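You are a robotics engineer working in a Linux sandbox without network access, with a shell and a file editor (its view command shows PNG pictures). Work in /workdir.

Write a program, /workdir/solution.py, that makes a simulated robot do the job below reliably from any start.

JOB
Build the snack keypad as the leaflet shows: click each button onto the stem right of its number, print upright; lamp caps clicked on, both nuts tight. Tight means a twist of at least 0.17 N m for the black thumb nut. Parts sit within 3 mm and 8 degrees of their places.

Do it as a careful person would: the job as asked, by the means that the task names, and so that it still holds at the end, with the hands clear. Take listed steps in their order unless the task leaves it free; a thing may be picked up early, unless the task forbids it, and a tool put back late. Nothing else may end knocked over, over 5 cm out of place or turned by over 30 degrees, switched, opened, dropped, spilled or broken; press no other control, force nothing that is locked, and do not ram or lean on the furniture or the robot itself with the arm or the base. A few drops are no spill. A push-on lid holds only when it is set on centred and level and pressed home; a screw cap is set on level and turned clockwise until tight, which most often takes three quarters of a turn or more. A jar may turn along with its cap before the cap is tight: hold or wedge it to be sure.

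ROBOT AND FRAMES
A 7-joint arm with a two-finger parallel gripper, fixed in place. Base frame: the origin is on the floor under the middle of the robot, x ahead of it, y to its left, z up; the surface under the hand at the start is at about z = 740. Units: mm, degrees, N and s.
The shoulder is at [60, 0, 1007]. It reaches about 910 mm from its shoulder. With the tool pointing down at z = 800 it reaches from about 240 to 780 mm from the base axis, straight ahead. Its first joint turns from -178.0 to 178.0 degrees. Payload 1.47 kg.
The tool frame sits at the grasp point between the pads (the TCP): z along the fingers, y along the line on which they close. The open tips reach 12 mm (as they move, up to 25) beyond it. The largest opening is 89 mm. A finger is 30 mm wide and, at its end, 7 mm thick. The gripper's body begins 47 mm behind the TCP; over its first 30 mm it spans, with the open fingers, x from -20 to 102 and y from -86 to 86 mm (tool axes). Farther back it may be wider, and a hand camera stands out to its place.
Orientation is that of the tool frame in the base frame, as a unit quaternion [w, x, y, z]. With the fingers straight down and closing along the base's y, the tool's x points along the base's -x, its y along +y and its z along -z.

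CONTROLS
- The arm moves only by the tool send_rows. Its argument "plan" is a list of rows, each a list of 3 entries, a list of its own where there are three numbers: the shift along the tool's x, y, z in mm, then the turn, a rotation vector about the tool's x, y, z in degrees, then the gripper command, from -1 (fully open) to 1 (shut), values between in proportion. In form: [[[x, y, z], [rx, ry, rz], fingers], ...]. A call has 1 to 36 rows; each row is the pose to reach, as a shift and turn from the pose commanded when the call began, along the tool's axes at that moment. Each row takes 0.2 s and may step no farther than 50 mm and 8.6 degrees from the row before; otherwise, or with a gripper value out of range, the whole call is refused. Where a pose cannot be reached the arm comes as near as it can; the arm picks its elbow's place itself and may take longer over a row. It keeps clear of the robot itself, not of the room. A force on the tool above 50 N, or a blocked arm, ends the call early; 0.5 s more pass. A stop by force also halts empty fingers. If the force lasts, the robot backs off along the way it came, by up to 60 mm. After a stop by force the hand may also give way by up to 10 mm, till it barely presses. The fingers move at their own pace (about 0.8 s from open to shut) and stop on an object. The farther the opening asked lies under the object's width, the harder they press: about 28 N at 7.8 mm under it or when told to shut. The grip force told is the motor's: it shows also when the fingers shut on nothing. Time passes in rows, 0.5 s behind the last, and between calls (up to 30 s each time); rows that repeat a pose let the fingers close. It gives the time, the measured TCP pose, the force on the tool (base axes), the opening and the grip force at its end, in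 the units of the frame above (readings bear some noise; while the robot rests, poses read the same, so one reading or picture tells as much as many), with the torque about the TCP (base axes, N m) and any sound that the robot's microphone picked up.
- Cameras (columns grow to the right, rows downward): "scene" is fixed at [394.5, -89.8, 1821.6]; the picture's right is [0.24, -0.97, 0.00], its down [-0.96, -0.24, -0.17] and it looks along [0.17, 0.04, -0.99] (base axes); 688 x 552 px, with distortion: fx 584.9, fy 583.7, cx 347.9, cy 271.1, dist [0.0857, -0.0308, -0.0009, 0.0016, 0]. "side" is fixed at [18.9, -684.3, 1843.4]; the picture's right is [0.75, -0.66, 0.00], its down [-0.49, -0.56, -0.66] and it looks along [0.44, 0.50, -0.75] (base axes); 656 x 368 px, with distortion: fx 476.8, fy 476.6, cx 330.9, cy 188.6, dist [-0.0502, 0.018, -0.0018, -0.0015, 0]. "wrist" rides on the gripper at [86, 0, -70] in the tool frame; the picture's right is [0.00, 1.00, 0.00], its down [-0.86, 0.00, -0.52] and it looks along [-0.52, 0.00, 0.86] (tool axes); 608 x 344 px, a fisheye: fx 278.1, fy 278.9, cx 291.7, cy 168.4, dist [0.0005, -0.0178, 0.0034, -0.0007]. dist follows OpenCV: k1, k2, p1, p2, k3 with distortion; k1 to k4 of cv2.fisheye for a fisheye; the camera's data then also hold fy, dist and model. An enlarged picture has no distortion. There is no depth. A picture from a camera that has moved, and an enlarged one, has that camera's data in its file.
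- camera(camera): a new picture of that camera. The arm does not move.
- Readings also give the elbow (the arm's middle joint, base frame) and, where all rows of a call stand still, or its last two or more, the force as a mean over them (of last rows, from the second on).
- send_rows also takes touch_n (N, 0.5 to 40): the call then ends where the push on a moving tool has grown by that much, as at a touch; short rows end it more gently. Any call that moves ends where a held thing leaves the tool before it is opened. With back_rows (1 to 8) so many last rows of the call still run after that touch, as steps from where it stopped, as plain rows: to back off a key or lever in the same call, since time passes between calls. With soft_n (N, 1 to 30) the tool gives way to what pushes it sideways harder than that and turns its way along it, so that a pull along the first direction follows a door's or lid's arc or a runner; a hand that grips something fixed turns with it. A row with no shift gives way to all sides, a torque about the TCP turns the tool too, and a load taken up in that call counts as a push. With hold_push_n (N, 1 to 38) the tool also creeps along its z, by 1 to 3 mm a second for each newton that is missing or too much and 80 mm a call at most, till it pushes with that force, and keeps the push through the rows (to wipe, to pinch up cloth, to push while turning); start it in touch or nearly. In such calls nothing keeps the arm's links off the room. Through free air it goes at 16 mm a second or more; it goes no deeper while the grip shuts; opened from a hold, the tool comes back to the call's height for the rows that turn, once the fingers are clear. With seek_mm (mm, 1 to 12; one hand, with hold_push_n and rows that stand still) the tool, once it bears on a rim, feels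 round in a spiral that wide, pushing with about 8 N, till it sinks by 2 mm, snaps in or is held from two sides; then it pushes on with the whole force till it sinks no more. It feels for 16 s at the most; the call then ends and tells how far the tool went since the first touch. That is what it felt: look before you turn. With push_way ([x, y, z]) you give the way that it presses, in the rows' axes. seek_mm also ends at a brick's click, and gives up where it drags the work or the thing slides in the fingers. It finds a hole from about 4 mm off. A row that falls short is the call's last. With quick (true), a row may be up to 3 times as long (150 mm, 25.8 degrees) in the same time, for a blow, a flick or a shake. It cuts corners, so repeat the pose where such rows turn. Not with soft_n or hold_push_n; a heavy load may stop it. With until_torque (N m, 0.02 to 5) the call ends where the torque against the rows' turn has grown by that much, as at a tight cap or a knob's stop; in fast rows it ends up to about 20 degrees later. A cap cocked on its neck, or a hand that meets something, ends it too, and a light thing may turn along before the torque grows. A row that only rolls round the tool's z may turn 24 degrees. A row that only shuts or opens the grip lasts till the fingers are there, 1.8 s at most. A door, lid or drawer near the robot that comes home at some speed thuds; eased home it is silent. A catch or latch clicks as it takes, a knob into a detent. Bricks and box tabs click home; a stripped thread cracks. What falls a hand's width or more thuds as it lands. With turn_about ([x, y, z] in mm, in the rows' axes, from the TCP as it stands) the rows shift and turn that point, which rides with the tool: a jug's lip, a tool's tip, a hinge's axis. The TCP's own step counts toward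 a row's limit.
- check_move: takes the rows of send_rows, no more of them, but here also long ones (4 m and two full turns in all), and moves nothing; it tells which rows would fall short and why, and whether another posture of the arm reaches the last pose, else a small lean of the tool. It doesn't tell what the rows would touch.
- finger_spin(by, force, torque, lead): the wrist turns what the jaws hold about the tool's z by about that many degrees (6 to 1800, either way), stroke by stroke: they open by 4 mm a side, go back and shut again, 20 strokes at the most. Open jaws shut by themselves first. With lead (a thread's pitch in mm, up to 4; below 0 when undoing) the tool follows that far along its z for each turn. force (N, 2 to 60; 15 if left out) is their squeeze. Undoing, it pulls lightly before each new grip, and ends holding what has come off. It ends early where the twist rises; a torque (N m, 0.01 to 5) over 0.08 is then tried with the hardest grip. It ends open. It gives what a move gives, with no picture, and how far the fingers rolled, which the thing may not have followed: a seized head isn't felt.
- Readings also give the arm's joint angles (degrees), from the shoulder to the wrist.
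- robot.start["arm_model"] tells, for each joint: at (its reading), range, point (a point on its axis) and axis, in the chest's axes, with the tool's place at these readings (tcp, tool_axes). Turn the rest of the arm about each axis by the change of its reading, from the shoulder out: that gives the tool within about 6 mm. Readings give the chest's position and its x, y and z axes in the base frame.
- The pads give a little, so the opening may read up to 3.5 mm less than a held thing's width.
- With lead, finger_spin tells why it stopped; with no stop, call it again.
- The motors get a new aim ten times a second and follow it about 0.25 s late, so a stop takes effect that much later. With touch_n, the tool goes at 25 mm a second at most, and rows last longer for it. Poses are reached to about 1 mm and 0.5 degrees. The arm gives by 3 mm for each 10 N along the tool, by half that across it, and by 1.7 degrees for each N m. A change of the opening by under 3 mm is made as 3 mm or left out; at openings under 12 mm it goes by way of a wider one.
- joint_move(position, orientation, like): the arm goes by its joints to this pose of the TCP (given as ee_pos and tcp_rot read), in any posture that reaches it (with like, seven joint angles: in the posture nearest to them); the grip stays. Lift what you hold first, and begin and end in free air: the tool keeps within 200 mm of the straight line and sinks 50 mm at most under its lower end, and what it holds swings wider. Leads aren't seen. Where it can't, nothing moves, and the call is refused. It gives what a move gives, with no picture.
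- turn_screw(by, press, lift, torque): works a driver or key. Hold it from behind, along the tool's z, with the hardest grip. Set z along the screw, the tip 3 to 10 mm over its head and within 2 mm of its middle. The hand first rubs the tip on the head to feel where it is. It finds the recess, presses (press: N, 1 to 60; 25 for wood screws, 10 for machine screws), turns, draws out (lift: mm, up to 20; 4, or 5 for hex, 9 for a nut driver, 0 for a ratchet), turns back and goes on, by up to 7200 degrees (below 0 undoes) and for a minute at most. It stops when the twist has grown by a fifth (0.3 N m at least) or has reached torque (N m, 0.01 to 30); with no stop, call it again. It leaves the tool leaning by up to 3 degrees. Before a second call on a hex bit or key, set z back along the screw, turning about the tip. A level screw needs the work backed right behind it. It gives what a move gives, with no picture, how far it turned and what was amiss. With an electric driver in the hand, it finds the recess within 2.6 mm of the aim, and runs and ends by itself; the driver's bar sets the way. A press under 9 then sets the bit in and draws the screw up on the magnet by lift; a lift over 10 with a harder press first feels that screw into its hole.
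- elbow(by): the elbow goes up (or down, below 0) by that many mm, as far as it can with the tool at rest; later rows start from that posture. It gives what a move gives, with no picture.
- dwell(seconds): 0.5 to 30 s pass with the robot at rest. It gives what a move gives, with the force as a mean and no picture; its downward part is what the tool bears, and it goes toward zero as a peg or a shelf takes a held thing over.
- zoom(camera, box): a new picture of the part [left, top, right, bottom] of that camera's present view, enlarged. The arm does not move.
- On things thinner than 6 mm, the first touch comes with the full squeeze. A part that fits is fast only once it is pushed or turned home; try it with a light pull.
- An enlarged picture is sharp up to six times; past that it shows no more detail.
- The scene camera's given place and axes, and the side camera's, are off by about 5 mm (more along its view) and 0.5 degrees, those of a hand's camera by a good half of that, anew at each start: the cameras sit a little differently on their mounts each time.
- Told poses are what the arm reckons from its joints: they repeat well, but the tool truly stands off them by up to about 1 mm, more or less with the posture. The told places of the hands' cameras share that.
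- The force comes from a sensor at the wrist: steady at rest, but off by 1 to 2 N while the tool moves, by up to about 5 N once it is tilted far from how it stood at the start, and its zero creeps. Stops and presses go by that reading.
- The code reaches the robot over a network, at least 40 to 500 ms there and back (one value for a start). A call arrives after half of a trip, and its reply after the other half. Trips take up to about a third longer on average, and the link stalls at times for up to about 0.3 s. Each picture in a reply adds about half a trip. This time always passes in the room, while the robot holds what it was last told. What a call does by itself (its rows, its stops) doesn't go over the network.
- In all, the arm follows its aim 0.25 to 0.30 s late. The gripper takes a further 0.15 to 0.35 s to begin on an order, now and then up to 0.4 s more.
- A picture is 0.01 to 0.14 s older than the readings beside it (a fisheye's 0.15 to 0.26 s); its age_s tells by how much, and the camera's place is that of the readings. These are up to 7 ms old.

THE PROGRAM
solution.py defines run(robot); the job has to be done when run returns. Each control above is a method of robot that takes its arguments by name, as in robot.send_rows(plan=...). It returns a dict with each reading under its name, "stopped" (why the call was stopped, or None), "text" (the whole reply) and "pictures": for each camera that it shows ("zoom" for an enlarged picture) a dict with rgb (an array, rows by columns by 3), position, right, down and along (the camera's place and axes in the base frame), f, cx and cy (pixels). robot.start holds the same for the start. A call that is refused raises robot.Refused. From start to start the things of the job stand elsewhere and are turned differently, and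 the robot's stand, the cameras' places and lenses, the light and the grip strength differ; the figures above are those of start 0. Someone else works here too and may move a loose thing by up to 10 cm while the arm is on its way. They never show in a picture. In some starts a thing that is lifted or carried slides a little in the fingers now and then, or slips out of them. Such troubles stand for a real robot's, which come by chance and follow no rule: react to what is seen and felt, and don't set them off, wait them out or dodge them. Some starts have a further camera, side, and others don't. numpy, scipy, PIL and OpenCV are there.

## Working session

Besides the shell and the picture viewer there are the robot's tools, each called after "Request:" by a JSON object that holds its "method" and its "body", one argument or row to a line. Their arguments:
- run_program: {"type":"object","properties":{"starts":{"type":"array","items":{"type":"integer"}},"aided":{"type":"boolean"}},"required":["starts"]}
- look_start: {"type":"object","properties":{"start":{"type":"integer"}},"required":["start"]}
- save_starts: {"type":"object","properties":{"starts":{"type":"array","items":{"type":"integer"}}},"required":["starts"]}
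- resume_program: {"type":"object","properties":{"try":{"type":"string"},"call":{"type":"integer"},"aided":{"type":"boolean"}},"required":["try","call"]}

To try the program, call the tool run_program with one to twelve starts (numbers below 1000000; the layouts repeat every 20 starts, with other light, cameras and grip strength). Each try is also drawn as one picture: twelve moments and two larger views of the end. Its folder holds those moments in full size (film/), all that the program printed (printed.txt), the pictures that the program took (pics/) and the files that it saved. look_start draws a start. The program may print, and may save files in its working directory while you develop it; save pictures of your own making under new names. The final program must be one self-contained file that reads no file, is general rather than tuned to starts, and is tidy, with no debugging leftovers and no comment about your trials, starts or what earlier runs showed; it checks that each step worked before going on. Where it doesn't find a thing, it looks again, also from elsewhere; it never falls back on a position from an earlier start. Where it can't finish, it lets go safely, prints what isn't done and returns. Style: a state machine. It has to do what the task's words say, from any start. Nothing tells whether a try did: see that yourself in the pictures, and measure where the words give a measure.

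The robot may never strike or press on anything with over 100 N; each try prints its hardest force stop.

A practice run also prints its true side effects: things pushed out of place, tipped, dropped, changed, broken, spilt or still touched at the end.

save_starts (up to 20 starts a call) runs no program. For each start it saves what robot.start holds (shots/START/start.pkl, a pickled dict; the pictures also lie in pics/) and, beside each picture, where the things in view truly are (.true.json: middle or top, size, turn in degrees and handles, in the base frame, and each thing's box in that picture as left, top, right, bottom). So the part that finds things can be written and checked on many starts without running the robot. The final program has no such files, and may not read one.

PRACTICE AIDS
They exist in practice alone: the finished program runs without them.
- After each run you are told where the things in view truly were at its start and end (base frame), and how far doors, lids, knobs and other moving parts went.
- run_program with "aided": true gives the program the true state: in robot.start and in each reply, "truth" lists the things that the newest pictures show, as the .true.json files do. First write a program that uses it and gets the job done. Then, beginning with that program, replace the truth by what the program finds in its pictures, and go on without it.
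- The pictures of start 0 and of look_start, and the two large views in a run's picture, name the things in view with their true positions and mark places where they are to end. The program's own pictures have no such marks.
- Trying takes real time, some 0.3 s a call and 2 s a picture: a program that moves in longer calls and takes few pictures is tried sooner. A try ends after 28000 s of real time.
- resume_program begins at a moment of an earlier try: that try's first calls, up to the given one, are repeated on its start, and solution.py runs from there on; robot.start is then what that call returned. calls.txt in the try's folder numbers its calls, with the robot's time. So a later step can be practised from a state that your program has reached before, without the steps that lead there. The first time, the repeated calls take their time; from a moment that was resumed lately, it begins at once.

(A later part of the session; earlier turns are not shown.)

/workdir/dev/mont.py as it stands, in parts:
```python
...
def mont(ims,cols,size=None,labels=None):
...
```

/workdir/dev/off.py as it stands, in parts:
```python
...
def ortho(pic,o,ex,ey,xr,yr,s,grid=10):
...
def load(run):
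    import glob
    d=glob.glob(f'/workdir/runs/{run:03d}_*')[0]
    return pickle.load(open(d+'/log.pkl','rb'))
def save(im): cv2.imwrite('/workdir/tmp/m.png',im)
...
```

```bash
cd /workdir; cat dev/e9.py; cat dev/ba2.py; cat dev/mont.py
```

```text
NUTS={}
def run(robot):
    a=setup(robot)
    T={}
    for t in robot.start['truth'] if isinstance(robot.start['truth'],list) else robot.start['truth']['things']: T[tuple(t['centre'])]=t
    T=list(T.values())
    az=lambda P: np.degrees(np.arctan2(P[1],P[0]-60))
    sg=1 if a.p[1]>0 else -1
    a.travel([214,sg*423,1050],sg*70)
    z=robot.camera(camera='scene'); LOG.append(dict(tag='full',cam='scene',pic=z['pictures']['scene'],truth=z['truth']))
    for x in (440,730):
        for y in (-400,-50,300):
            a.look('scene',[x,y,750],190,'tile')
    # nuts and board from the full picture
    pic=z['pictures']['scene']; K=np.array([[pic['f'],0,pic['cx']],[0,pic['fy'],pic['cy']],[0,0,1]])
    def hit(uv,zz):
        n=cv2.undistortPoints(np.array([[uv]],float),K,np.array(pic['dist']))[0,0]; d=pic['along']+n[0]*pic['right']+n[1]*pic['down']
        return pic['position']+d*(zz-pic['position'][2])/d[2]
    hsv=cv2.cvtColor(pic['rgb'],cv2.COLOR_RGB2HSV)
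    m=((hsv[...,0]>50)&(hsv[...,0]<80)&(hsv[...,1]>90)&(hsv[...,2]>30)).astype(np.uint8)
    n,lab,st,ce=cv2.connectedComponentsWithStats(m); B=hit(ce[1+np.argmax(st[1:,4])],772)
    pl=[t for t in T if 'plate' in t['name']][0]['centre']
    g=cv2.GaussianBlur(pic['rgb'].max(2),(0,0),2).astype(float); ring=cv2.morphologyEx(g,cv2.MORPH_CLOSE,np.ones((21,21)))
    n,lab,st,ce=cv2.connectedComponentsWithStats((g<.55*ring).astype(np.uint8))
    for k in range(1,n):
        P=hit(ce[k],757)
        if 40<st[k,4]<200 and max(st[k,2:4])<19 and 330<P[0]<B[0]+190 and -330<P[1]<560 and not (abs(P[0]-B[0])<85 and abs(P[1]-B[1])<125) and not (abs(P[0]-pl[0])<85 and abs(P[1]-pl[1])<125):
            T.append(dict(name='nut',centre=P,tilt=90,yaw=0))
    for h,t,d in ((0,10,[-40,0,130]),(100,0,[-40,0,130]),(-100,0,[-40,0,130]),(0,45,[-60,30,100])):
        a.travel(B+d,h,t); a.look('wrist',B,115,'board')
    rng=np.random.default_rng(int(a.p[0]*10))
    for t in sorted(T,key=lambda t:t['centre'][1]):
        P=np.array(t['centre'],float); h=az(P)
        if 'plate' in t['name']:
            a.travel(P+[-50,0,150],0,20); a.look('wrist',P,130,'plate'); continue
        R=tool(h,20); a.travel(P+[0,0,190]-R@[86,0,-70],h,20); a.look('wrist',P,70,'look '+t['name'])
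        if t['tilt'] or rng.random()<.5 or 'cancel' in t['name']:
            far=np.hypot(P[0]-60,P[1])>690
            h2,t2=(h,25) if far else (h+rng.uniform(-120,120),0)
            a.g=gcmd(36); a.travel(P+[0,0,48]-tool(h2,t2)@[0,0,25],h2,t2); a.look('wrist',P,28,'hover '+t['name'])
            a.go(a.p+[0,0,30])
import sys; sys.path.insert(0,'dev')
from off import *
from scipy.spatial.transform import Rotation as Rot
from scipy.optimize import least_squares
L=load(6)
ex=np.array([0,-1.,0]); ey=np.array([-1.,0,0]); O=np.array([611.2,-68.8,772.])
lab={}
for i in range(12): lab[str(i+1)]=(-57-16.5+38*(i%4),-20+36*(i//4))
lab['C']=(57-16.5,-55)
M=np.array([[0,1,0],[-.856,0,-.517],[-.517,0,.856]]); M/=np.linalg.norm(M,axis=1)[:,None]
def fix(l,he,src=0):
    pic=dict(l['pic']); C=np.array([pic['right'],pic['down'],pic['along']]); R=C.T@M
    if src>=1: pic['position']=l['p']+l['R']@[86,0,-70]
    if src==2: R=l['R']; pic['right'],pic['down'],pic['along']=M@R.T
    dR=R@Rot.from_rotvec(he[3:],degrees=True).as_matrix()@R.T
    pic['position']=pic['position']+R@he[:3]
    for k in ('right','down','along'): pic[k]=dR@pic[k]
    return pic
obs=[]
V=[i for i,l in enumerate(L) if l['tag']=='board']
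for i in V:
    pic=fix(L[i],np.array([ -4.13,-0.41,0.94,0.42,-0.04,0.03])); s=6
    im=ortho(pic,O,ex,ey,(-125,125),(-85,85),s,grid=0).astype(np.float32)
    g=im.min(2); valid=cv2.erode((im.max(2)>0).astype(np.uint8),np.ones((9,9)))
    th=g-cv2.morphologyEx(cv2.GaussianBlur(g,(0,0),2),cv2.MORPH_OPEN,cv2.getStructuringElement(cv2.MORPH_ELLIPSE,(21,21)))
    m=(th>40).astype(np.uint8)
    n,l,st,ce=cv2.connectedComponentsWithStats(m)
    ce=ce/s+[-125,-85]
    for k,c in lab.items():
        ks=[j for j in range(1,n) if np.hypot(*(ce[j]-c))<6 and st[j,3]>8*s and st[j,3]<11*s and st[j,4]>10*s*s]
        if len(ks)!=len(k): continue
        mm=np.isin(l,ks); md=cv2.dilate(mm.astype(np.uint8),np.ones((7,7)))>0
        if not valid[md].all(): continue
        lev=np.percentile(th[mm],80); w=np.clip(th/lev,0,1)*md; w=np.clip((w-.2)/.6,0,1)
        ys,xs=np.mgrid[:g.shape[0],:g.shape[1]]
        cc=np.array([(w*xs).sum(),(w*ys).sum()])/w.sum()/s+[-125,-85]
        obs.append((i,k,proj(pic,O+cc[0]*ex+cc[1]*ey)))
print([(i,sum(o[0]==i for o in obs)) for i in V])
keys=list(lab)
for src in (2,1,0):
    def res(x):
        he=x[:6]; z=x[6]; P=x[7:].reshape(-1,2)
        r=[]; pics={i:fix(L[i],he,src) for i in V}
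        for i,k,uv in obs:
            r+=list((hit(pics[i],uv,z)[:2]-P[keys.index(k)]))
        return np.r_[r,he[:3]/30,he[3:]/3]
    x0=np.r_[np.zeros(6),773,np.array([(O+c[0]*ex+c[1]*ey)[:2] for c in lab.values()]).ravel()]
    s=least_squares(res,x0,loss='soft_l1',f_scale=.3); print(src,s.x[:7]); r=s.fun[:-6].reshape(-1,2); print('rms',r.std())
    print(np.array([np.mean([q for q,o in zip(r,obs) if o[0]==i],0) for i in V]).T)
P=s.x[7:].reshape(-1,2); print(dict(zip(keys,P.round(2).tolist())))
pickle.dump([fix(l,s.x[:6]) if l['cam']=='wrist' else l['pic'] for l in L],open('tmp/fixed6.pkl','wb'))
import sys,cv2,numpy as np
def mont(ims,cols,size=None,labels=None):
    if size: ims=[cv2.resize(i,(size,int(size*i.shape[0]/i.shape[1])),interpolation=cv2.INTER_AREA) for i in ims]
    H=max(i.shape[0] for i in ims);W=max(i.shape[1] for i in ims)
    rows=(len(ims)+cols-1)//cols
    out=np.zeros((rows*H,cols*W,3),np.uint8)
    for k,i in enumerate(ims):
        if i.ndim==2: i=cv2.cvtColor(i,cv2.COLOR_GRAY2BGR)
        y,x=k//cols*H,k%cols*W
        out[y:y+i.shape[0],x:x+i.shape[1]]=i
        if labels: cv2.putText(out,str(labels[k]),(x+3,y+14),0,.45,(0,255,255),1)
    return out
if __name__=='__main__':
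    cols,size=int(sys.argv[1]),int(sys.argv[2]); fs=sys.argv[3:]
    cv2.imwrite('/workdir/tmp/m.png',mont([cv2.imread(f) for f in fs],cols,size,[f.split('/')[-1][:-4] for f in fs]))
```

```bash
cd /workdir; cat > dev/v1.py <<'E'
import sys; sys.path.insert(0,'dev')
from off import *
L=pickle.load(open('runs/012_start1/log.pkl','rb'))
for i,l in enumerate(L): print(i,l['tag'],l['pic']['rgb'].shape,end='; ')
tiles=[l['pic']['rgb'][...,::-1] for l in L if l['tag']=='tile']
save(mont([tiles[i] for i in (5,4,3,2,1,0)],3,600))
print(L[0]['truth'] if isinstance(L[0]['truth'],list) else L[0]['truth'].keys())
E
python3 dev/v1.py | cut -c1-3000
```

```text
0 full (552, 688, 3); 1 tile (548, 688, 3); 2 tile (548, 688, 3); 3 tile (548, 688, 3); 4 tile (548, 688, 3); 5 tile (548, 688, 3); 6 tile (548, 688, 3); 7 board (608, 608, 3); 8 board (608, 608, 3); 9 board (608, 608, 3); 10 board (608, 608, 3); 11 look number button (608, 608, 3); 12 look number button (608, 608, 3); 13 hover number button (608, 608, 3); 14 look number button (608, 608, 3); 15 hover number button (608, 608, 3); 16 look number button (608, 608, 3); 17 look number button (608, 608, 3); 18 hover number button (608, 608, 3); 19 look number button (608, 608, 3); 20 hover number button (608, 608, 3); 21 look number button (608, 608, 3); 22 look number button (608, 608, 3); 23 look number button (608, 608, 3); 24 hover number button (608, 608, 3); 25 look nut (608, 608, 3); 26 hover nut (608, 608, 3); 27 look number button (608, 608, 3); 28 hover number button (608, 608, 3); 29 look number button (608, 608, 3); 30 hover number button (608, 608, 3); 31 look number button (608, 608, 3); 32 look green lamp cap (608, 608, 3); 33 hover green lamp cap (608, 608, 3); 34 look red lamp cap (608, 608, 3); 35 hover red lamp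 cap (608, 608, 3); 36 look cancel button (608, 608, 3); 37 hover cancel button (608, 608, 3); 38 plate (608, 608, 3); 39 look nut (608, 608, 3); 40 hover nut (608, 608, 3); [{'name': 'face plate', 'centre': [755.0, 315.0, 772.0], 'size': [230.0, 150.0, 20.0], 'yaw': -90.0, 'tilt': 0, 'foot_top_z': [762.0, 782.0]}, {'name': 'number button', 'centre': [729.0, -194.0, 757.0], 'size': [22.0, 22.0, 19.0], 'yaw': -115.0, 'tilt': 0, 'foot_top_z': [748.0, 767.0]}, {'name': 'number button', 'centre': [763.0, -294.0, 757.0], 'size': [22.0, 22.0, 19.0], 'yaw': 83.0, 'tilt': 0, 'foot_top_z': [748.0, 767.0]}, {'name': 'number button', 'centre': [620.0, -195.0, 757.0], 'size': [22.0, 22.0, 19.0], 'yaw': -93.0, 'tilt': 0, 'foot_top_z': [748.0, 767.0]}, {'name': 'number button', 'centre': [622.0, -304.0, 757.0], 'size': [22.0, 22.0, 19.0], 'yaw': -105.0, 'tilt': 0, 'foot_top_z': [748.0, 767.0]}, {'name': 'number button', 'centre': [551.0, -241.0, 751.0], 'size': [22.0, 22.0, 19.0], 'yaw': 85.0, 'tilt': 90, 'foot_top_z': [738.0, 764.0]}, {'name': 'number button', 'centre': [681.0, -113.0, 757.0], 'size': [22.0, 22.0, 19.0], 'yaw': 156.0, 'tilt': 0, 'foot_top_z': [748.0, 767.0]}, {'name': 'number button', 'centre': [676.0, -246.0, 757.0], 'size': [22.0, 22.0, 19.0], 'yaw': -99.0, 'tilt': 0, 'foot_top_z': [748.0, 767.0]}, {'name': 'number button', 'centre': [678.0, -300.0, 757.0], 'size': [22.0, 22.0, 19.0], 'yaw': -108.0, 'tilt': 0, 'foot_top_z': [748.0, 767.0]}, {'name': 'number button', 'centre': [593.0, -71.0, 757.0], 'size': [22.0, 22.0, 19.0], 'yaw': 69.0, 'tilt': 0, 'foot_top_z': [748.0, 767.0]}, {'name': 'number button', 'centre': [730.0, -251.0, 757.0], 'size': [22.0, 22.0, 19.0], 'yaw': -93.0, 'tilt': 0, 'foot_top_z': [748.0, 767.0]}, {'name': 'number button', 'centre': [678.0,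 -199.0, 757.0], 'size': [22.0, 22.0, 19.0], 'yaw': -75.0,
```

View /workdir/tmp/m.png

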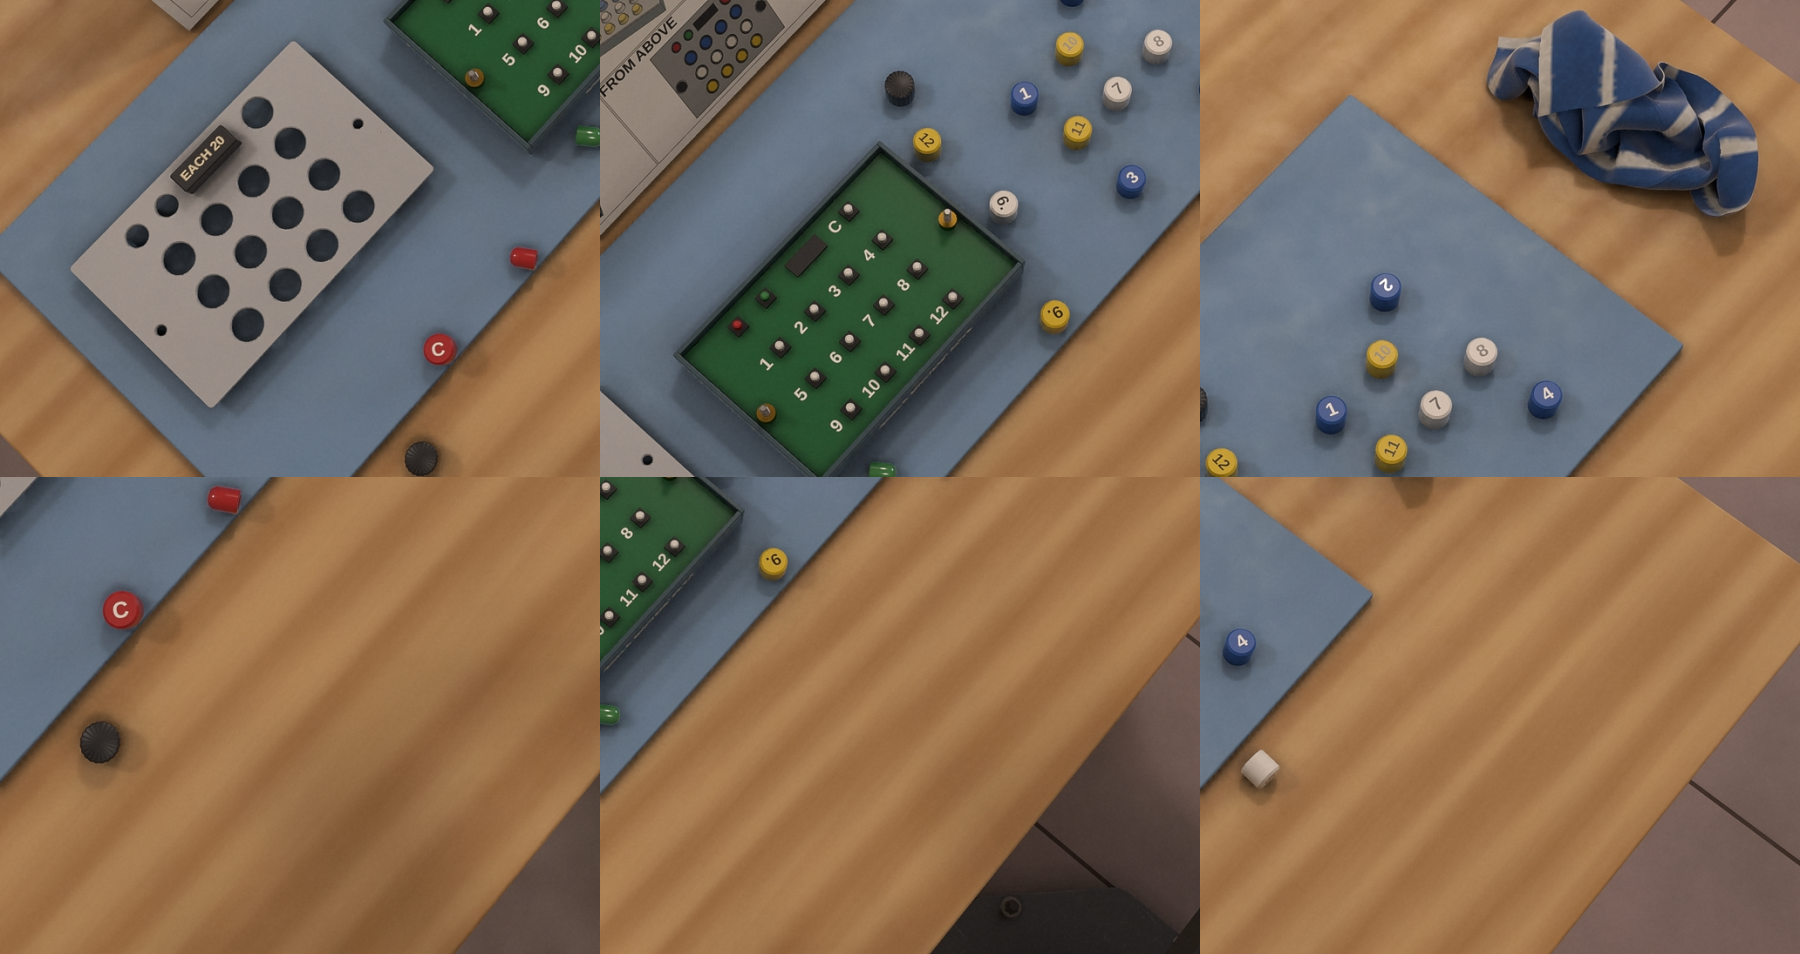

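```bash
cd /workdir; cat > dev/v1.py <<'E'
import sys; sys.path.insert(0,'dev')
from off import *
L=pickle.load(open(f'runs/012_start{sys.argv[1]}/log.pkl','rb'))
ls=[(i,l) for i,l in enumerate(L) if l['tag'].startswith(sys.argv[2])]
save(mont([l['pic']['rgb'][...,::-1] for i,l in ls],6,300,[f"{i} {l['tag'][:14]}" for i,l in ls]))
E
python3 dev/v1.py 1 look; cp tmp/m.png tmp/a.png; python3 dev/v1.py 1 hover; python3 -c "
import cv2,numpy as np
cv2.imwrite('tmp/m.png',np.vstack([cv2.imread('tmp/a.png'),cv2.imread('tmp/m.png')]))"
```

```text
(no output)
```

View /workdir/tmp/m.png

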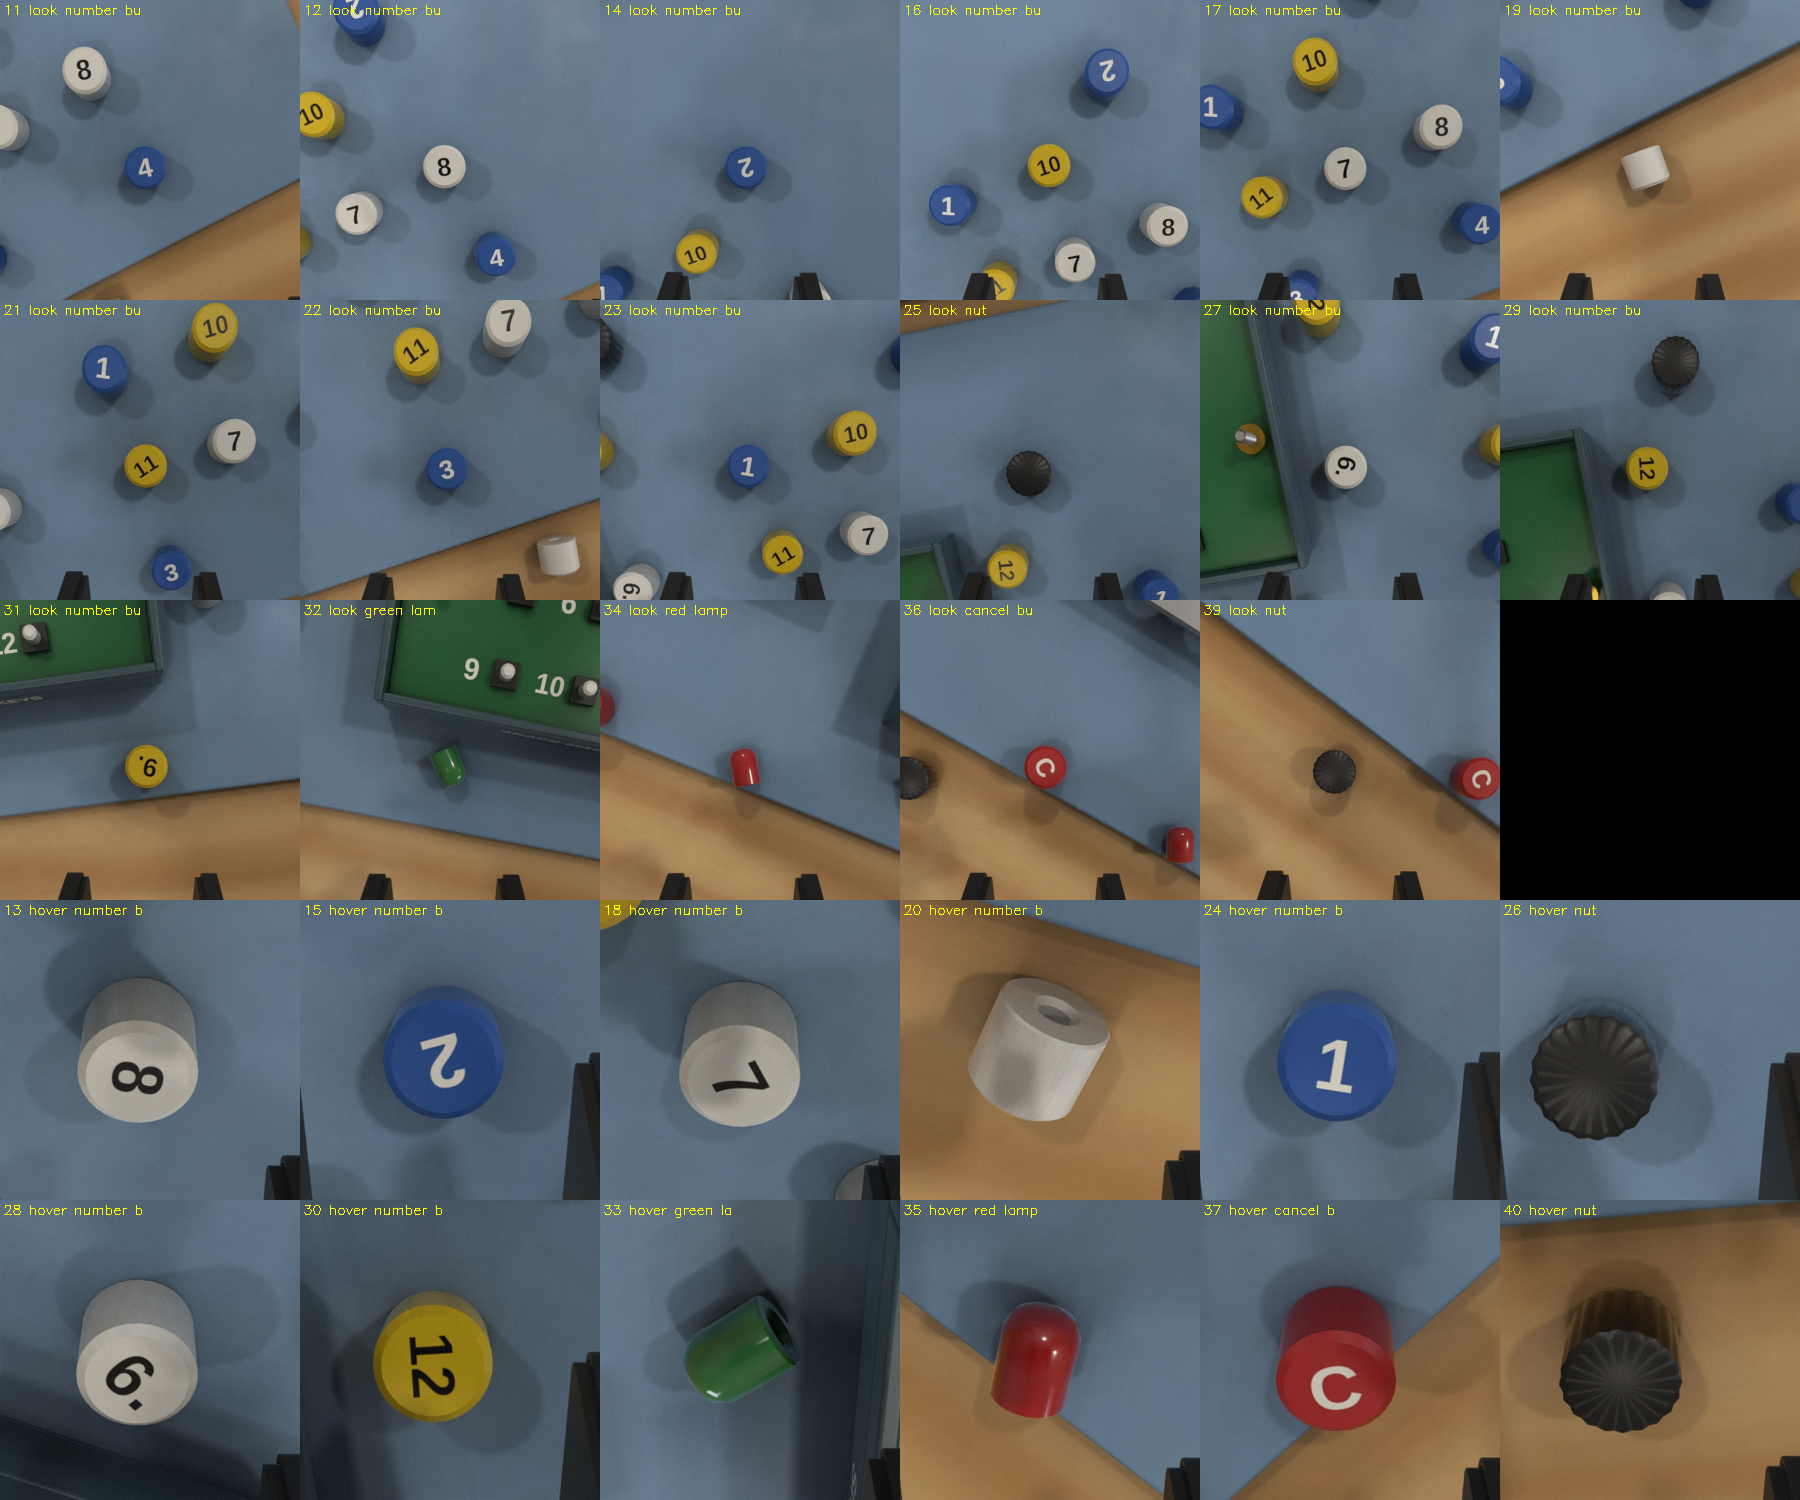

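```bash
cd /workdir; cat > dev/v2.py <<'E'
import sys; sys.path.insert(0,'dev')
from off import *
ims=[];lab=[]
for s in (25,31,52,19):
    L=pickle.load(open(f'runs/012_start{s}/log.pkl','rb'))
    for i,l in enumerate(L):
        if l['tag'].startswith(sys.argv[1]): ims.append(l['pic']['rgb'][...,::-1]); lab.append(f"{s}:{i}")
print(len(ims))
save(mont(ims,int(sys.argv[2]),int(sys.argv[3]),lab))
E
python3 dev/v2.py hover 9 210
```

```text
46
```

View /workdir/tmp/m.png

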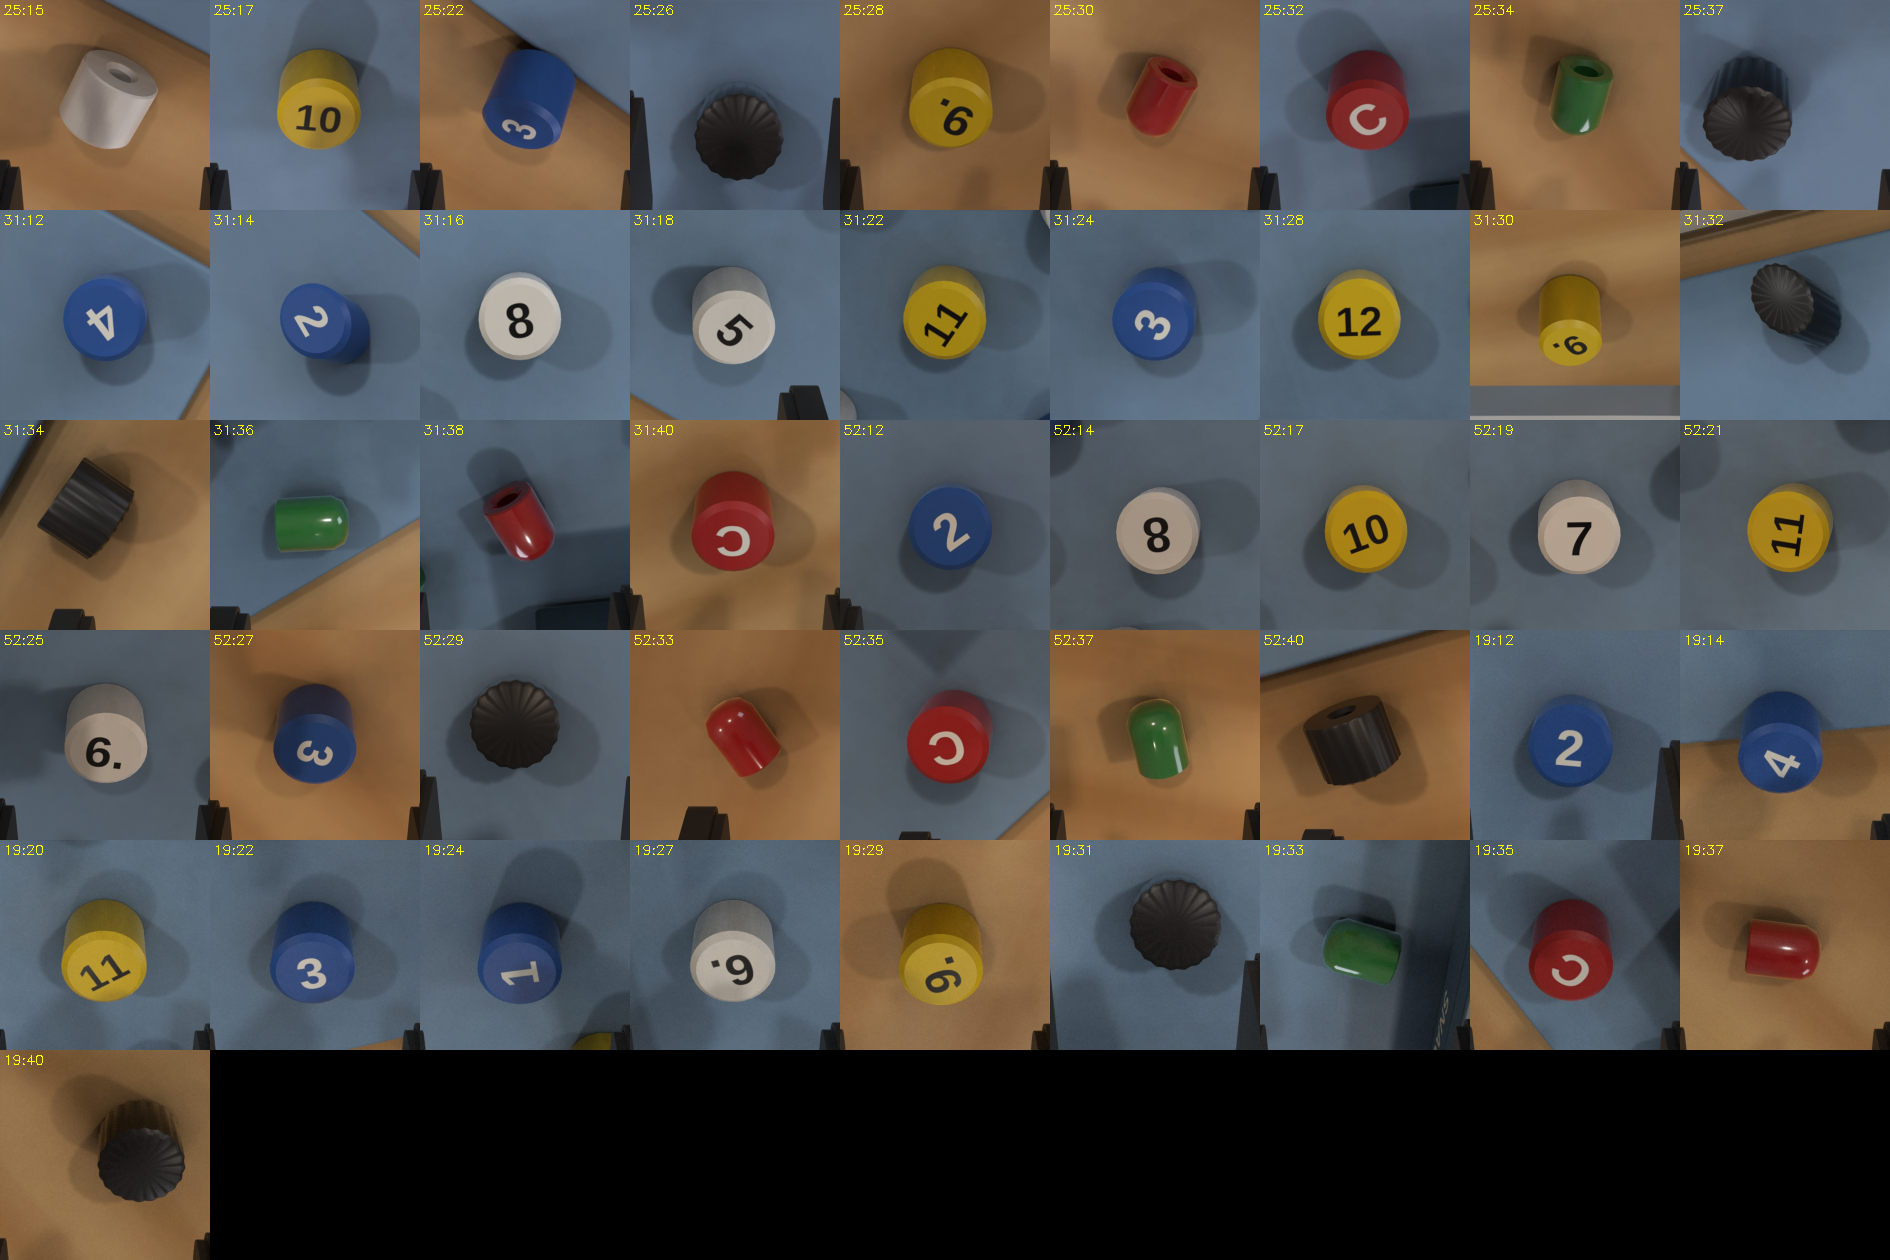

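```bash
cd /workdir; cat > dev/v3.py <<'E'
import sys; sys.path.insert(0,'dev')
from off import *
L=pickle.load(open(f'runs/012_start31/log.pkl','rb'))
for i,l in enumerate(L):
    if l['tag'].startswith('hover'): print(i,l['tag'],l['p'],l['R'][:,2],l['last']['joint angles'],l['last']['stopped'])
for t in L[0]['truth']: print(t['name'],t['centre'],t['tilt'])
print(L[0]['last'] if 'last' in L[0] else '')
s=pickle.load(open('shots/11/start.pkl','rb')); print({k:v for k,v in s.items() if k not in('pictures','text')})
ims=[L[0]['pic']['rgb'][...,::-1]]+[L[i]['pic']['rgb'][...,::-1] for i in (29,31)]
save(mont(ims,3))
E
python3 dev/v3.py | cut -c1-2500
```

```text
12 hover number button [ 526.7 -406.5  845.8] [ 0.12 -0.23 -0.96] [-17.2, 82.7, -95.2, 49.2, -90.9, -83.5, 175.0] None
14 hover number button [ 562.6 -402.2  852.6] [ 0.2  -0.24 -0.95] [-22.9, 81.5, -93.7, 34.5, -89.4, -81.3, 173.9] None
16 hover number button [ 594.7 -329.   846. ] [ 0.21 -0.12 -0.97] [-17.8, 80.4, -87.5, 34.0, -92.3, -83.8, 157.1] None
18 hover number button [ 557.2 -294.9  834.1] [ 0.06  0.04 -1.  ] [-23.1, 80.5, -75.5, 25.1, -102.8, -92.0, 98.2] None
22 hover number button [ 606.7 -240.8  838.1] [ 0.1  -0.09 -0.99] [-5.7, 83.4, -94.5, 40.3, -90.5, -90.2, 175.1] None
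24 hover number button [ 544.2 -234.1  839.8] [ 0.08 -0.15 -0.99] [12.5, 90.9, -104.6, 81.3, -85.8, -94.5, 175.4] None
28 hover number button [ 651.4 -182.7  843.1] [ 0.19 -0.05 -0.98] [-6.8, 80.2, -83.6, 27.0, -96.5, -85.0, 160.9] None
30 hover number button [ 624.9 -177.7  862.1] [ 0.19 -0.04 -0.98] [-22.7, 80.2, -84.2, -4.6, -94.1, -89.4, 176.5] None
32 hover nut [ 667.  -138.   878.4] [ 0.23 -0.04 -0.97] [-2.3, 77.7, -87.4, 27.4, -93.4, -86.9, 161.1] None
34 hover nut [469.   -2.3 839.4] [ 0.08 -0.13 -0.99] [57.4, 92.2, -104.2, 119.1, -94.5, -94.7, 175.4] None
36 hover green lamp cap [532.2 105.8 832.3] [ 0.05 -0.04 -1.  ] [56.5, 87.4, -98.7, 94.0, -93.1, -94.7, 175.7] None
38 hover red lamp cap [586.1 127.2 828.4] [-0.01  0.   -1.  ] [39.7, 73.0, -73.6, 61.6, -112.9, -84.7, 79.6] None
40 hover cancel button [435.2 146.8 821.9] [-0.01 -0.   -1.  ] [74.7, 68.4, -86.9, 114.7, -109.0, -78.8, 171.9] None
face plate [705.0, 265.0, 772.0] 0
number button [679.0, -244.0, 757.0] 0
number button [675.0, -424.0, 757.0] 0
number button [570.0, -245.0, 757.0] 0
number button [559.0, -435.0, 757.0] 0
number button [569.0, -301.0, 757.0] 0
number button [627.0, -195.0, 757.0] 0
number button [626.0, -296.0, 757.0] 0
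number button [628.0, -350.0, 757.0] 0
number button [436.0, -135.0, 749.0] 0
number button [680.0, -301.0, 757.0] 0
number button [628.0, -249.0, 757.0] 0
number button [683.0, -192.0, 757.0] 0
cancel button [436.0, 147.0, 749.0] 0
red lamp cap [586.0, 127.0, 755.0] 90
green lamp cap [544.0, 108.0, 755.0] 90

{'stopped': None, 'time': 0.0, 'ee_pos': [450.7, -185.4, 1045.1], 'tcp_rot': [0.0, 0.0, 1.0, 0.0], 'contact_force': [0.0, 0.0, 0.0], 'wrist_torque': [0.0, 0.0, 0.0], 'grip_width': 88.7, 'grip_force': 0.0, 'joint angles': [-44.9, -9.6, 17.9, 113.9, 3.0, 75.2, 152.0], 'elbow': [72.1, 11.1, 1304.0], 'chest position': [0.2, 0.0, 1007.1], 'chest axes': [[1.0, 0.0, 0.0], [0.0, 1.0, 0.0], [0.0, 0.0, 1.0]], 'arm_model': {'at': [-44.85, -9.63, 17.88, 113.93, 3.04, 75.25, 151.97], 'range': [[-175.0, 175.0], [-116.0, 118.0], [-175.0, 175.0], [-3.0, 181.0], [-175.0, 175.0], [-95.0, 178.0], [-175.0, 175.0]], 'point': [[60.0, 0.0, 0.0], [60.0, 0.0, 0.0], [25.3, 34.6, 288.9], [71.6, 11.2, 297.2], [383.4, -149.8, 284.9], [383.4, -149.8, 284.9], [450.5, -185.5, 187.9]], 'axis': [[0.0, 0.0, 1.0], [0.7053, 0.7089, 0.0], [-0.1185, 0.1179, 0.9859], [0.4567, 0.8881, -0.0513], [0.854, -0.4539, -0.2544], [0.4693, 0.883, 0.0], [0.0001, -0.0001, -1.0]], 'slides': [False, False, False, False, False, False, False], 'tcp': [450.5, -185.5, 38.1], 'tool_axes': [[-1.0, -0.0007, -0.0001], [-0.0007, 1.0, -0.0001], [0.0001, -0.0001, -1.0]]}}
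```

View /workdir/tmp/m.png

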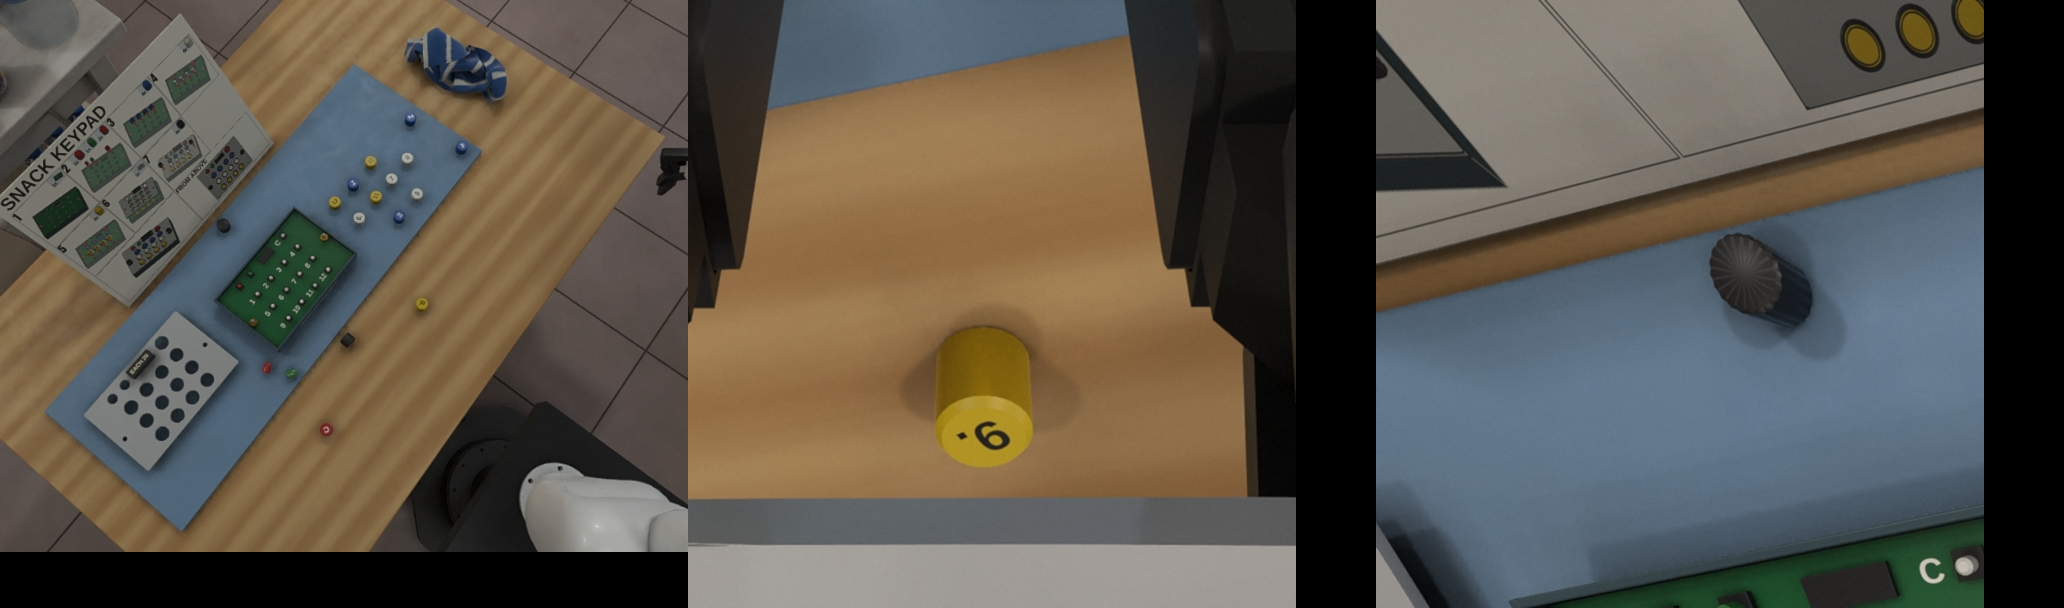

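```bash
cd /workdir
cat > dev/v4.py <<'E'
import sys,json,glob; sys.path.insert(0,'dev')
from off import *
for s in range(20):
    st=pickle.load(open(f'shots/{s}/start.pkl','rb'))
    T={}
    for f in glob.glob(f'shots/{s}/pics/*.true.json'):
        j=json.load(open(f)); j=j if isinstance(j,list) else j['things']
        for t in j: T[tuple(t['centre'])]=t
    T=list(T.values())
    pl=[t for t in T if 'plate' in t['name']]
    print(s,list(st['pictures']),np.round(st['pictures']['scene']['position']) if 'scene' in st['pictures'] else '',pl[0]['centre'][:2] if pl else None,len(T),set(t['name'] for t in T)-{'face plate','number button','cancel button','red lamp cap','green lamp cap'},st['joint angles'], st['chest position'])
E
python3 dev/v4.py; ls runs/012_start1 runs/012_start1/pics | head -30; cat runs/012_start1/pics/$(ls runs/012_start1/pics | grep zoom.json | head -1)
```

```text
0 ['scene', 'wrist', 'side'] [ 394.  -90. 1822.] [705.0, 265.0] 16 set() [34.1, 2.2, 5.4, 109.8, -0.2, 68.0, -140.3] [-0.0, -0.1, 1006.9]
1 ['scene', 'wrist', 'side'] [ 443.  201. 1812.] [755.0, 315.0] 16 set() [50.5, -17.8, 0.5, 130.3, 0.2, 67.5, -129.1] [-0.2, -0.0, 1007.1]
2 ['scene', 'wrist', 'side'] [ 374.  178. 1807.] [655.0, 265.0] 16 set() [55.3, -39.3, -37.3, 123.4, -22.5, 89.6, -155.1] [0.0, -0.1, 1006.9]
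3 ['scene', 'wrist', 'side'] [ 356.   23. 1813.] [655.0, 115.0] 16 set() [-29.8, -3.0, -13.1, 106.4, -0.7, 76.5, 137.3] [-0.1, -0.1, 1007.0]
4 ['scene', 'wrist', 'side'] [ 328.  -74. 1802.] [655.0, 215.0] 16 set() [53.1, -19.8, -43.4, 125.6, -14.4, 69.8, -163.4] [0.0, -0.1, 1006.7]
5 ['scene', 'wrist', 'side'] [ 144.  -74. 1826.] [655.0, 215.0] 16 set() [-52.4, -3.4, -1.2, 106.6, -0.1, 76.8, 126.4] [-0.0, 0.1, 1007.1]
6 ['scene', 'wrist', 'side'] [ 175.  307. 2115.] [705.0, 315.0] 16 set() [23.3, 1.5, 9.1, 110.7, -0.3, 67.8, -147.5] [-0.0, -0.0, 1007.2]
7 ['scene', 'wrist', 'side'] [ 205.  114. 1837.] [655.0, 215.0] 16 set() [-36.9, 1.4, -3.0, 103.2, 0.0, 75.4, 139.8] [0.0, 0.1, 1006.9]
8 ['scene', 'wrist', 'side'] [ 342.  311. 1818.] [655.0, 365.0] 16 set() [69.7, -36.5, -34.9, 124.1, -19.9, 87.3, -138.6] [-0.0, 0.1, 1007.0]
9 ['scene', 'wrist', 'side'] [ 258.  131. 1808.] [655.0, 215.0] 16 set() [-46.5, -6.6, -1.1, 115.1, -0.1, 71.6, 132.5] [0.0, -0.1, 1007.0]
10 ['scene', 'wrist', 'side'] [ 371.   18. 1851.] [655.0, 215.0] 16 set() [44.1, -12.1, -2.9, 109.5, -0.6, 82.5, -138.6] [0.1, -0.1, 1006.9]
11 ['scene', 'wrist', 'side'] [ 404.  118. 1838.] [705.0, 265.0] 16 set() [-44.9, -9.6, 17.9, 113.9, 3.0, 75.2, 152.0] [0.2, 0.0, 1007.1]
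12 ['scene', 'wrist', 'side'] [ 304.  106. 1779.] [655.0, 215.0] 16 set() [58.4, -17.5, -38.4, 125.8, -11.6, 68.4, -154.2] [0.1, -0.1, 1006.9]
13 ['scene', 'wrist', 'side'] [ 380.   83. 1817.] [705.0, 315.0] 16 set() [-46.8, -12.5, 19.3, 117.4, 4.2, 74.4, 150.9] [0.1, 0.0, 1007.1]
14 ['scene', 'wrist', 'side'] [ 144.  -32. 2111.] [655.0, 315.0] 16 set() [59.9, -18.4, -38.3, 123.9, -12.2, 71.0, -152.9] [-0.1, 0.0, 1007.1]
15 ['scene', 'wrist', 'side'] [ 130. -178. 2094.] [655.0, 315.0] 16 set() [63.6, -31.7, -28.4, 120.1, -14.5, 88.5, -140.7] [-0.1, 0.0, 1007.0]
16 ['scene', 'wrist', 'side'] [ 330.  -40. 1791.] [705.0, 265.0] 16 set() [-45.7, -15.8, 31.1, 119.2, 8.4, 74.6, 162.2] [-0.0, -0.1, 1006.9]
17 ['scene', 'wrist', 'side'] [  24.   16. 2124.] [705.0, 165.0] 16 set() [-34.1, -30.1, 16.5, 129.3, 8.3, 79.8, 158.7] [0.1, 0.0, 1006.9]
18 ['scene', 'wrist', 'side'] [ 445.  126. 2206.] [655.0, 315.0] 16 set() [84.8, -28.3, -58.1, 125.2, -25.0, 72.3, -141.9] [0.0, 0.0, 1007.1]
19 ['scene', 'wrist', 'side'] [ 275.  293. 2139.] [705.0, 315.0] 16 set() [90.5, -34.6, -61.2, 115.2, -30.0, 84.1, -142.4] [-0.1, -0.0, 1006.7]
runs/012_start1:
calls.txt
film
film.png
log.pkl
pics
printed.txt
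solution.py

runs/012_start1/pics:
000_scene.json
000_scene.png
000_side.json
000_side.png
000_wrist.json
000_wrist.png
002_scene.json
002_scene.png
003_zoom.json
003_zoom.png
004_zoom.json
004_zoom.png
005_zoom.json
005_zoom.png
006_zoom.json
006_zoom.png
007_zoom.json
007_zoom.png
008_zoom.json
008_zoom.png
{"position": [442.9, 201.1, 1812.2], "right": [-0.7588, -0.6513, 0.0], "down": [-0.6275, 0.731, -0.268], "along": [0.1746, -0.2034, -0.9634], "f": 1775.3, "cx": -262.0, "cy": 511.2, "age_s": 0.112}
```

```bash
cd /workdir; cat > dev/v5.py <<'E'
import sys,json,glob; sys.path.insert(0,'dev')
from off import *
def fk(m,q):
    R=np.eye(3); t=np.zeros(3)
    for a,p,q0,qq in zip(m['axis'],m['point'],m['at'],q):
        r=Rot.from_rotvec(np.array(a)/np.linalg.norm(a)*(qq-q0),degrees=True).as_matrix(); p=np.array(p)
        t=t+R@(p-r@p); R=R@r
    return R@np.array(m['tcp'])+t+[0,0,1007], R@np.array(m['tool_axes']).T
for s in (1,11):
    m=pickle.load(open(f'shots/{s}/start.pkl','rb'))['arm_model']
    L=pickle.load(open(f'runs/012_start{s if s==1 else 31}/log.pkl','rb'))
    E=[]
    for l in L[1:]:
        p,R=fk(m,l['last']['joint angles']); E.append(np.r_[p-l['p'],Rot.from_matrix(R@l['R'].T).as_rotvec(degrees=True)])
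    print(np.abs(E).max(0))
    print(fk(m,np.zeros(7)))
    R=np.eye(3); t=np.zeros(3)
    for a,p,q0 in zip(m['axis'],m['point'],m['at']):
        print(R@a,R@p+t)
        r=Rot.from_rotvec(np.array(a)/np.linalg.norm(a)*(0-q0),degrees=True).as_matrix(); p=np.array(p)
        t=t+R@(p-r@p); R=R@r
    if s==1: print([(l['last']['joint angles']) for l in L[7:20]])
E
python3 dev/v5.py
cat > dev/v6.py <<'E'
import sys,json,glob; sys.path.insert(0,'dev')
from off import *
import matplotlib
E
python3 dev/v6.py
```

```text
[0.85 0.91 0.81 0.08 0.13 0.12]
(array([ -40.99,   -0.07, 1889.25]), array([[-1., -0.,  0.],
       [ 0., -1.,  0.],
       [ 0.,  0.,  1.]]))
[0. 0. 1.] [60.  0.  0.]
[-0.  1.  0.] [60.  0.  0.]
[0. 0. 1.] [ 59.99  -0.03 292.97]
[-0.  1.  0.] [112.57   0.   292.98]
[ 0. -0.  1.] [ 35.08   0.02 635.38]
[0. 1. 0.] [ 35.08   0.02 635.38]
[0. 0. 1.] [-40.94  -0.03 732.45]
[[9.2, 24.2, -6.5, 98.8, 3.2, 47.2, 1.4], [-3.4, 31.0, 8.6, 85.8, -5.1, 63.3, -93.8], [23.0, 33.9, -26.2, 84.3, 15.6, 65.5, 94.5], [46.3, 27.6, -50.5, 129.0, -47.8, -20.8, 60.4], [-53.2, 21.1, 24.6, 119.9, -20.0, 21.7, 14.2], [-47.2, 28.7, 22.7, 107.7, -22.3, 27.1, 15.4], [-45.9, 59.9, 39.7, 57.9, -35.2, 72.9, -93.6], [-41.1, 42.2, 23.5, 86.3, -25.0, 35.5, 14.7], [-37.2, 51.6, 20.3, 75.6, -27.0, 31.9, 15.2], [-41.7, 33.7, 23.7, 100.2, -24.0, 30.0, 15.6], [-46.1, 25.0, 24.9, 113.9, -21.8, 24.5, 14.7], [-44.2, 53.0, 36.9, 69.6, -31.3, 67.5, -61.7], [-61.4, 6.6, 33.9, 140.7, -12.0, 14.2, 8.6]]
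[0.53 1.03 0.65 0.14 0.14 0.18]
(array([ -40.9 ,   -0.02, 1889.25]), array([[-1., -0.,  0.],
       [ 0., -1., -0.],
       [ 0., -0.,  1.]]))
[0. 0. 1.] [60.  0.  0.]
[0. 1. 0.] [60.  0.  0.]
[0. 0. 1.] [ 60.02   0.05 293.03]
[0. 1. 0.] [112.55  -0.02 292.96]
[ 0. -0.  1.] [ 35.08   0.04 635.43]
[0. 1. 0.] [ 35.08   0.04 635.43]
[ 0. -0.  1.] [-40.9    0.01 732.45]Traceback (most recent call last):
  File "/workdir/dev/v6.py", line 3, in <module>
    import matplotlib
ModuleNotFoundError: No module named 'matplotlib'
```

```bash
cd /workdir; cat > dev/v6.py <<'E'
import sys,json,glob; sys.path.insert(0,'dev')
from off import *
def und(p):
    p=dict(p); K=np.array([[p['f'],0,p['cx']],[0,p['fy'],p['cy']],[0,0,1]]); K2=K.copy(); K2[1,1]=p['f']
    p['rgb']=cv2.undistort(p['rgb'],K,np.array(p['dist']),None,K2); return p
ims=[]
for s in range(20):
    st=pickle.load(open(f'shots/{s}/start.pkl','rb'))
    p=und(st['pictures']['scene'])
    im=ortho(p,np.array([0,0,748.]),np.array([0,-1.,0]),np.array([-1.,0,0]),(-620,620),(-1000,-300),.38,grid=100)
    ims.append(im)
save(mont(ims,4,None,list(range(20))))
E
python3 dev/v6.py
```

```text
(no output)
```

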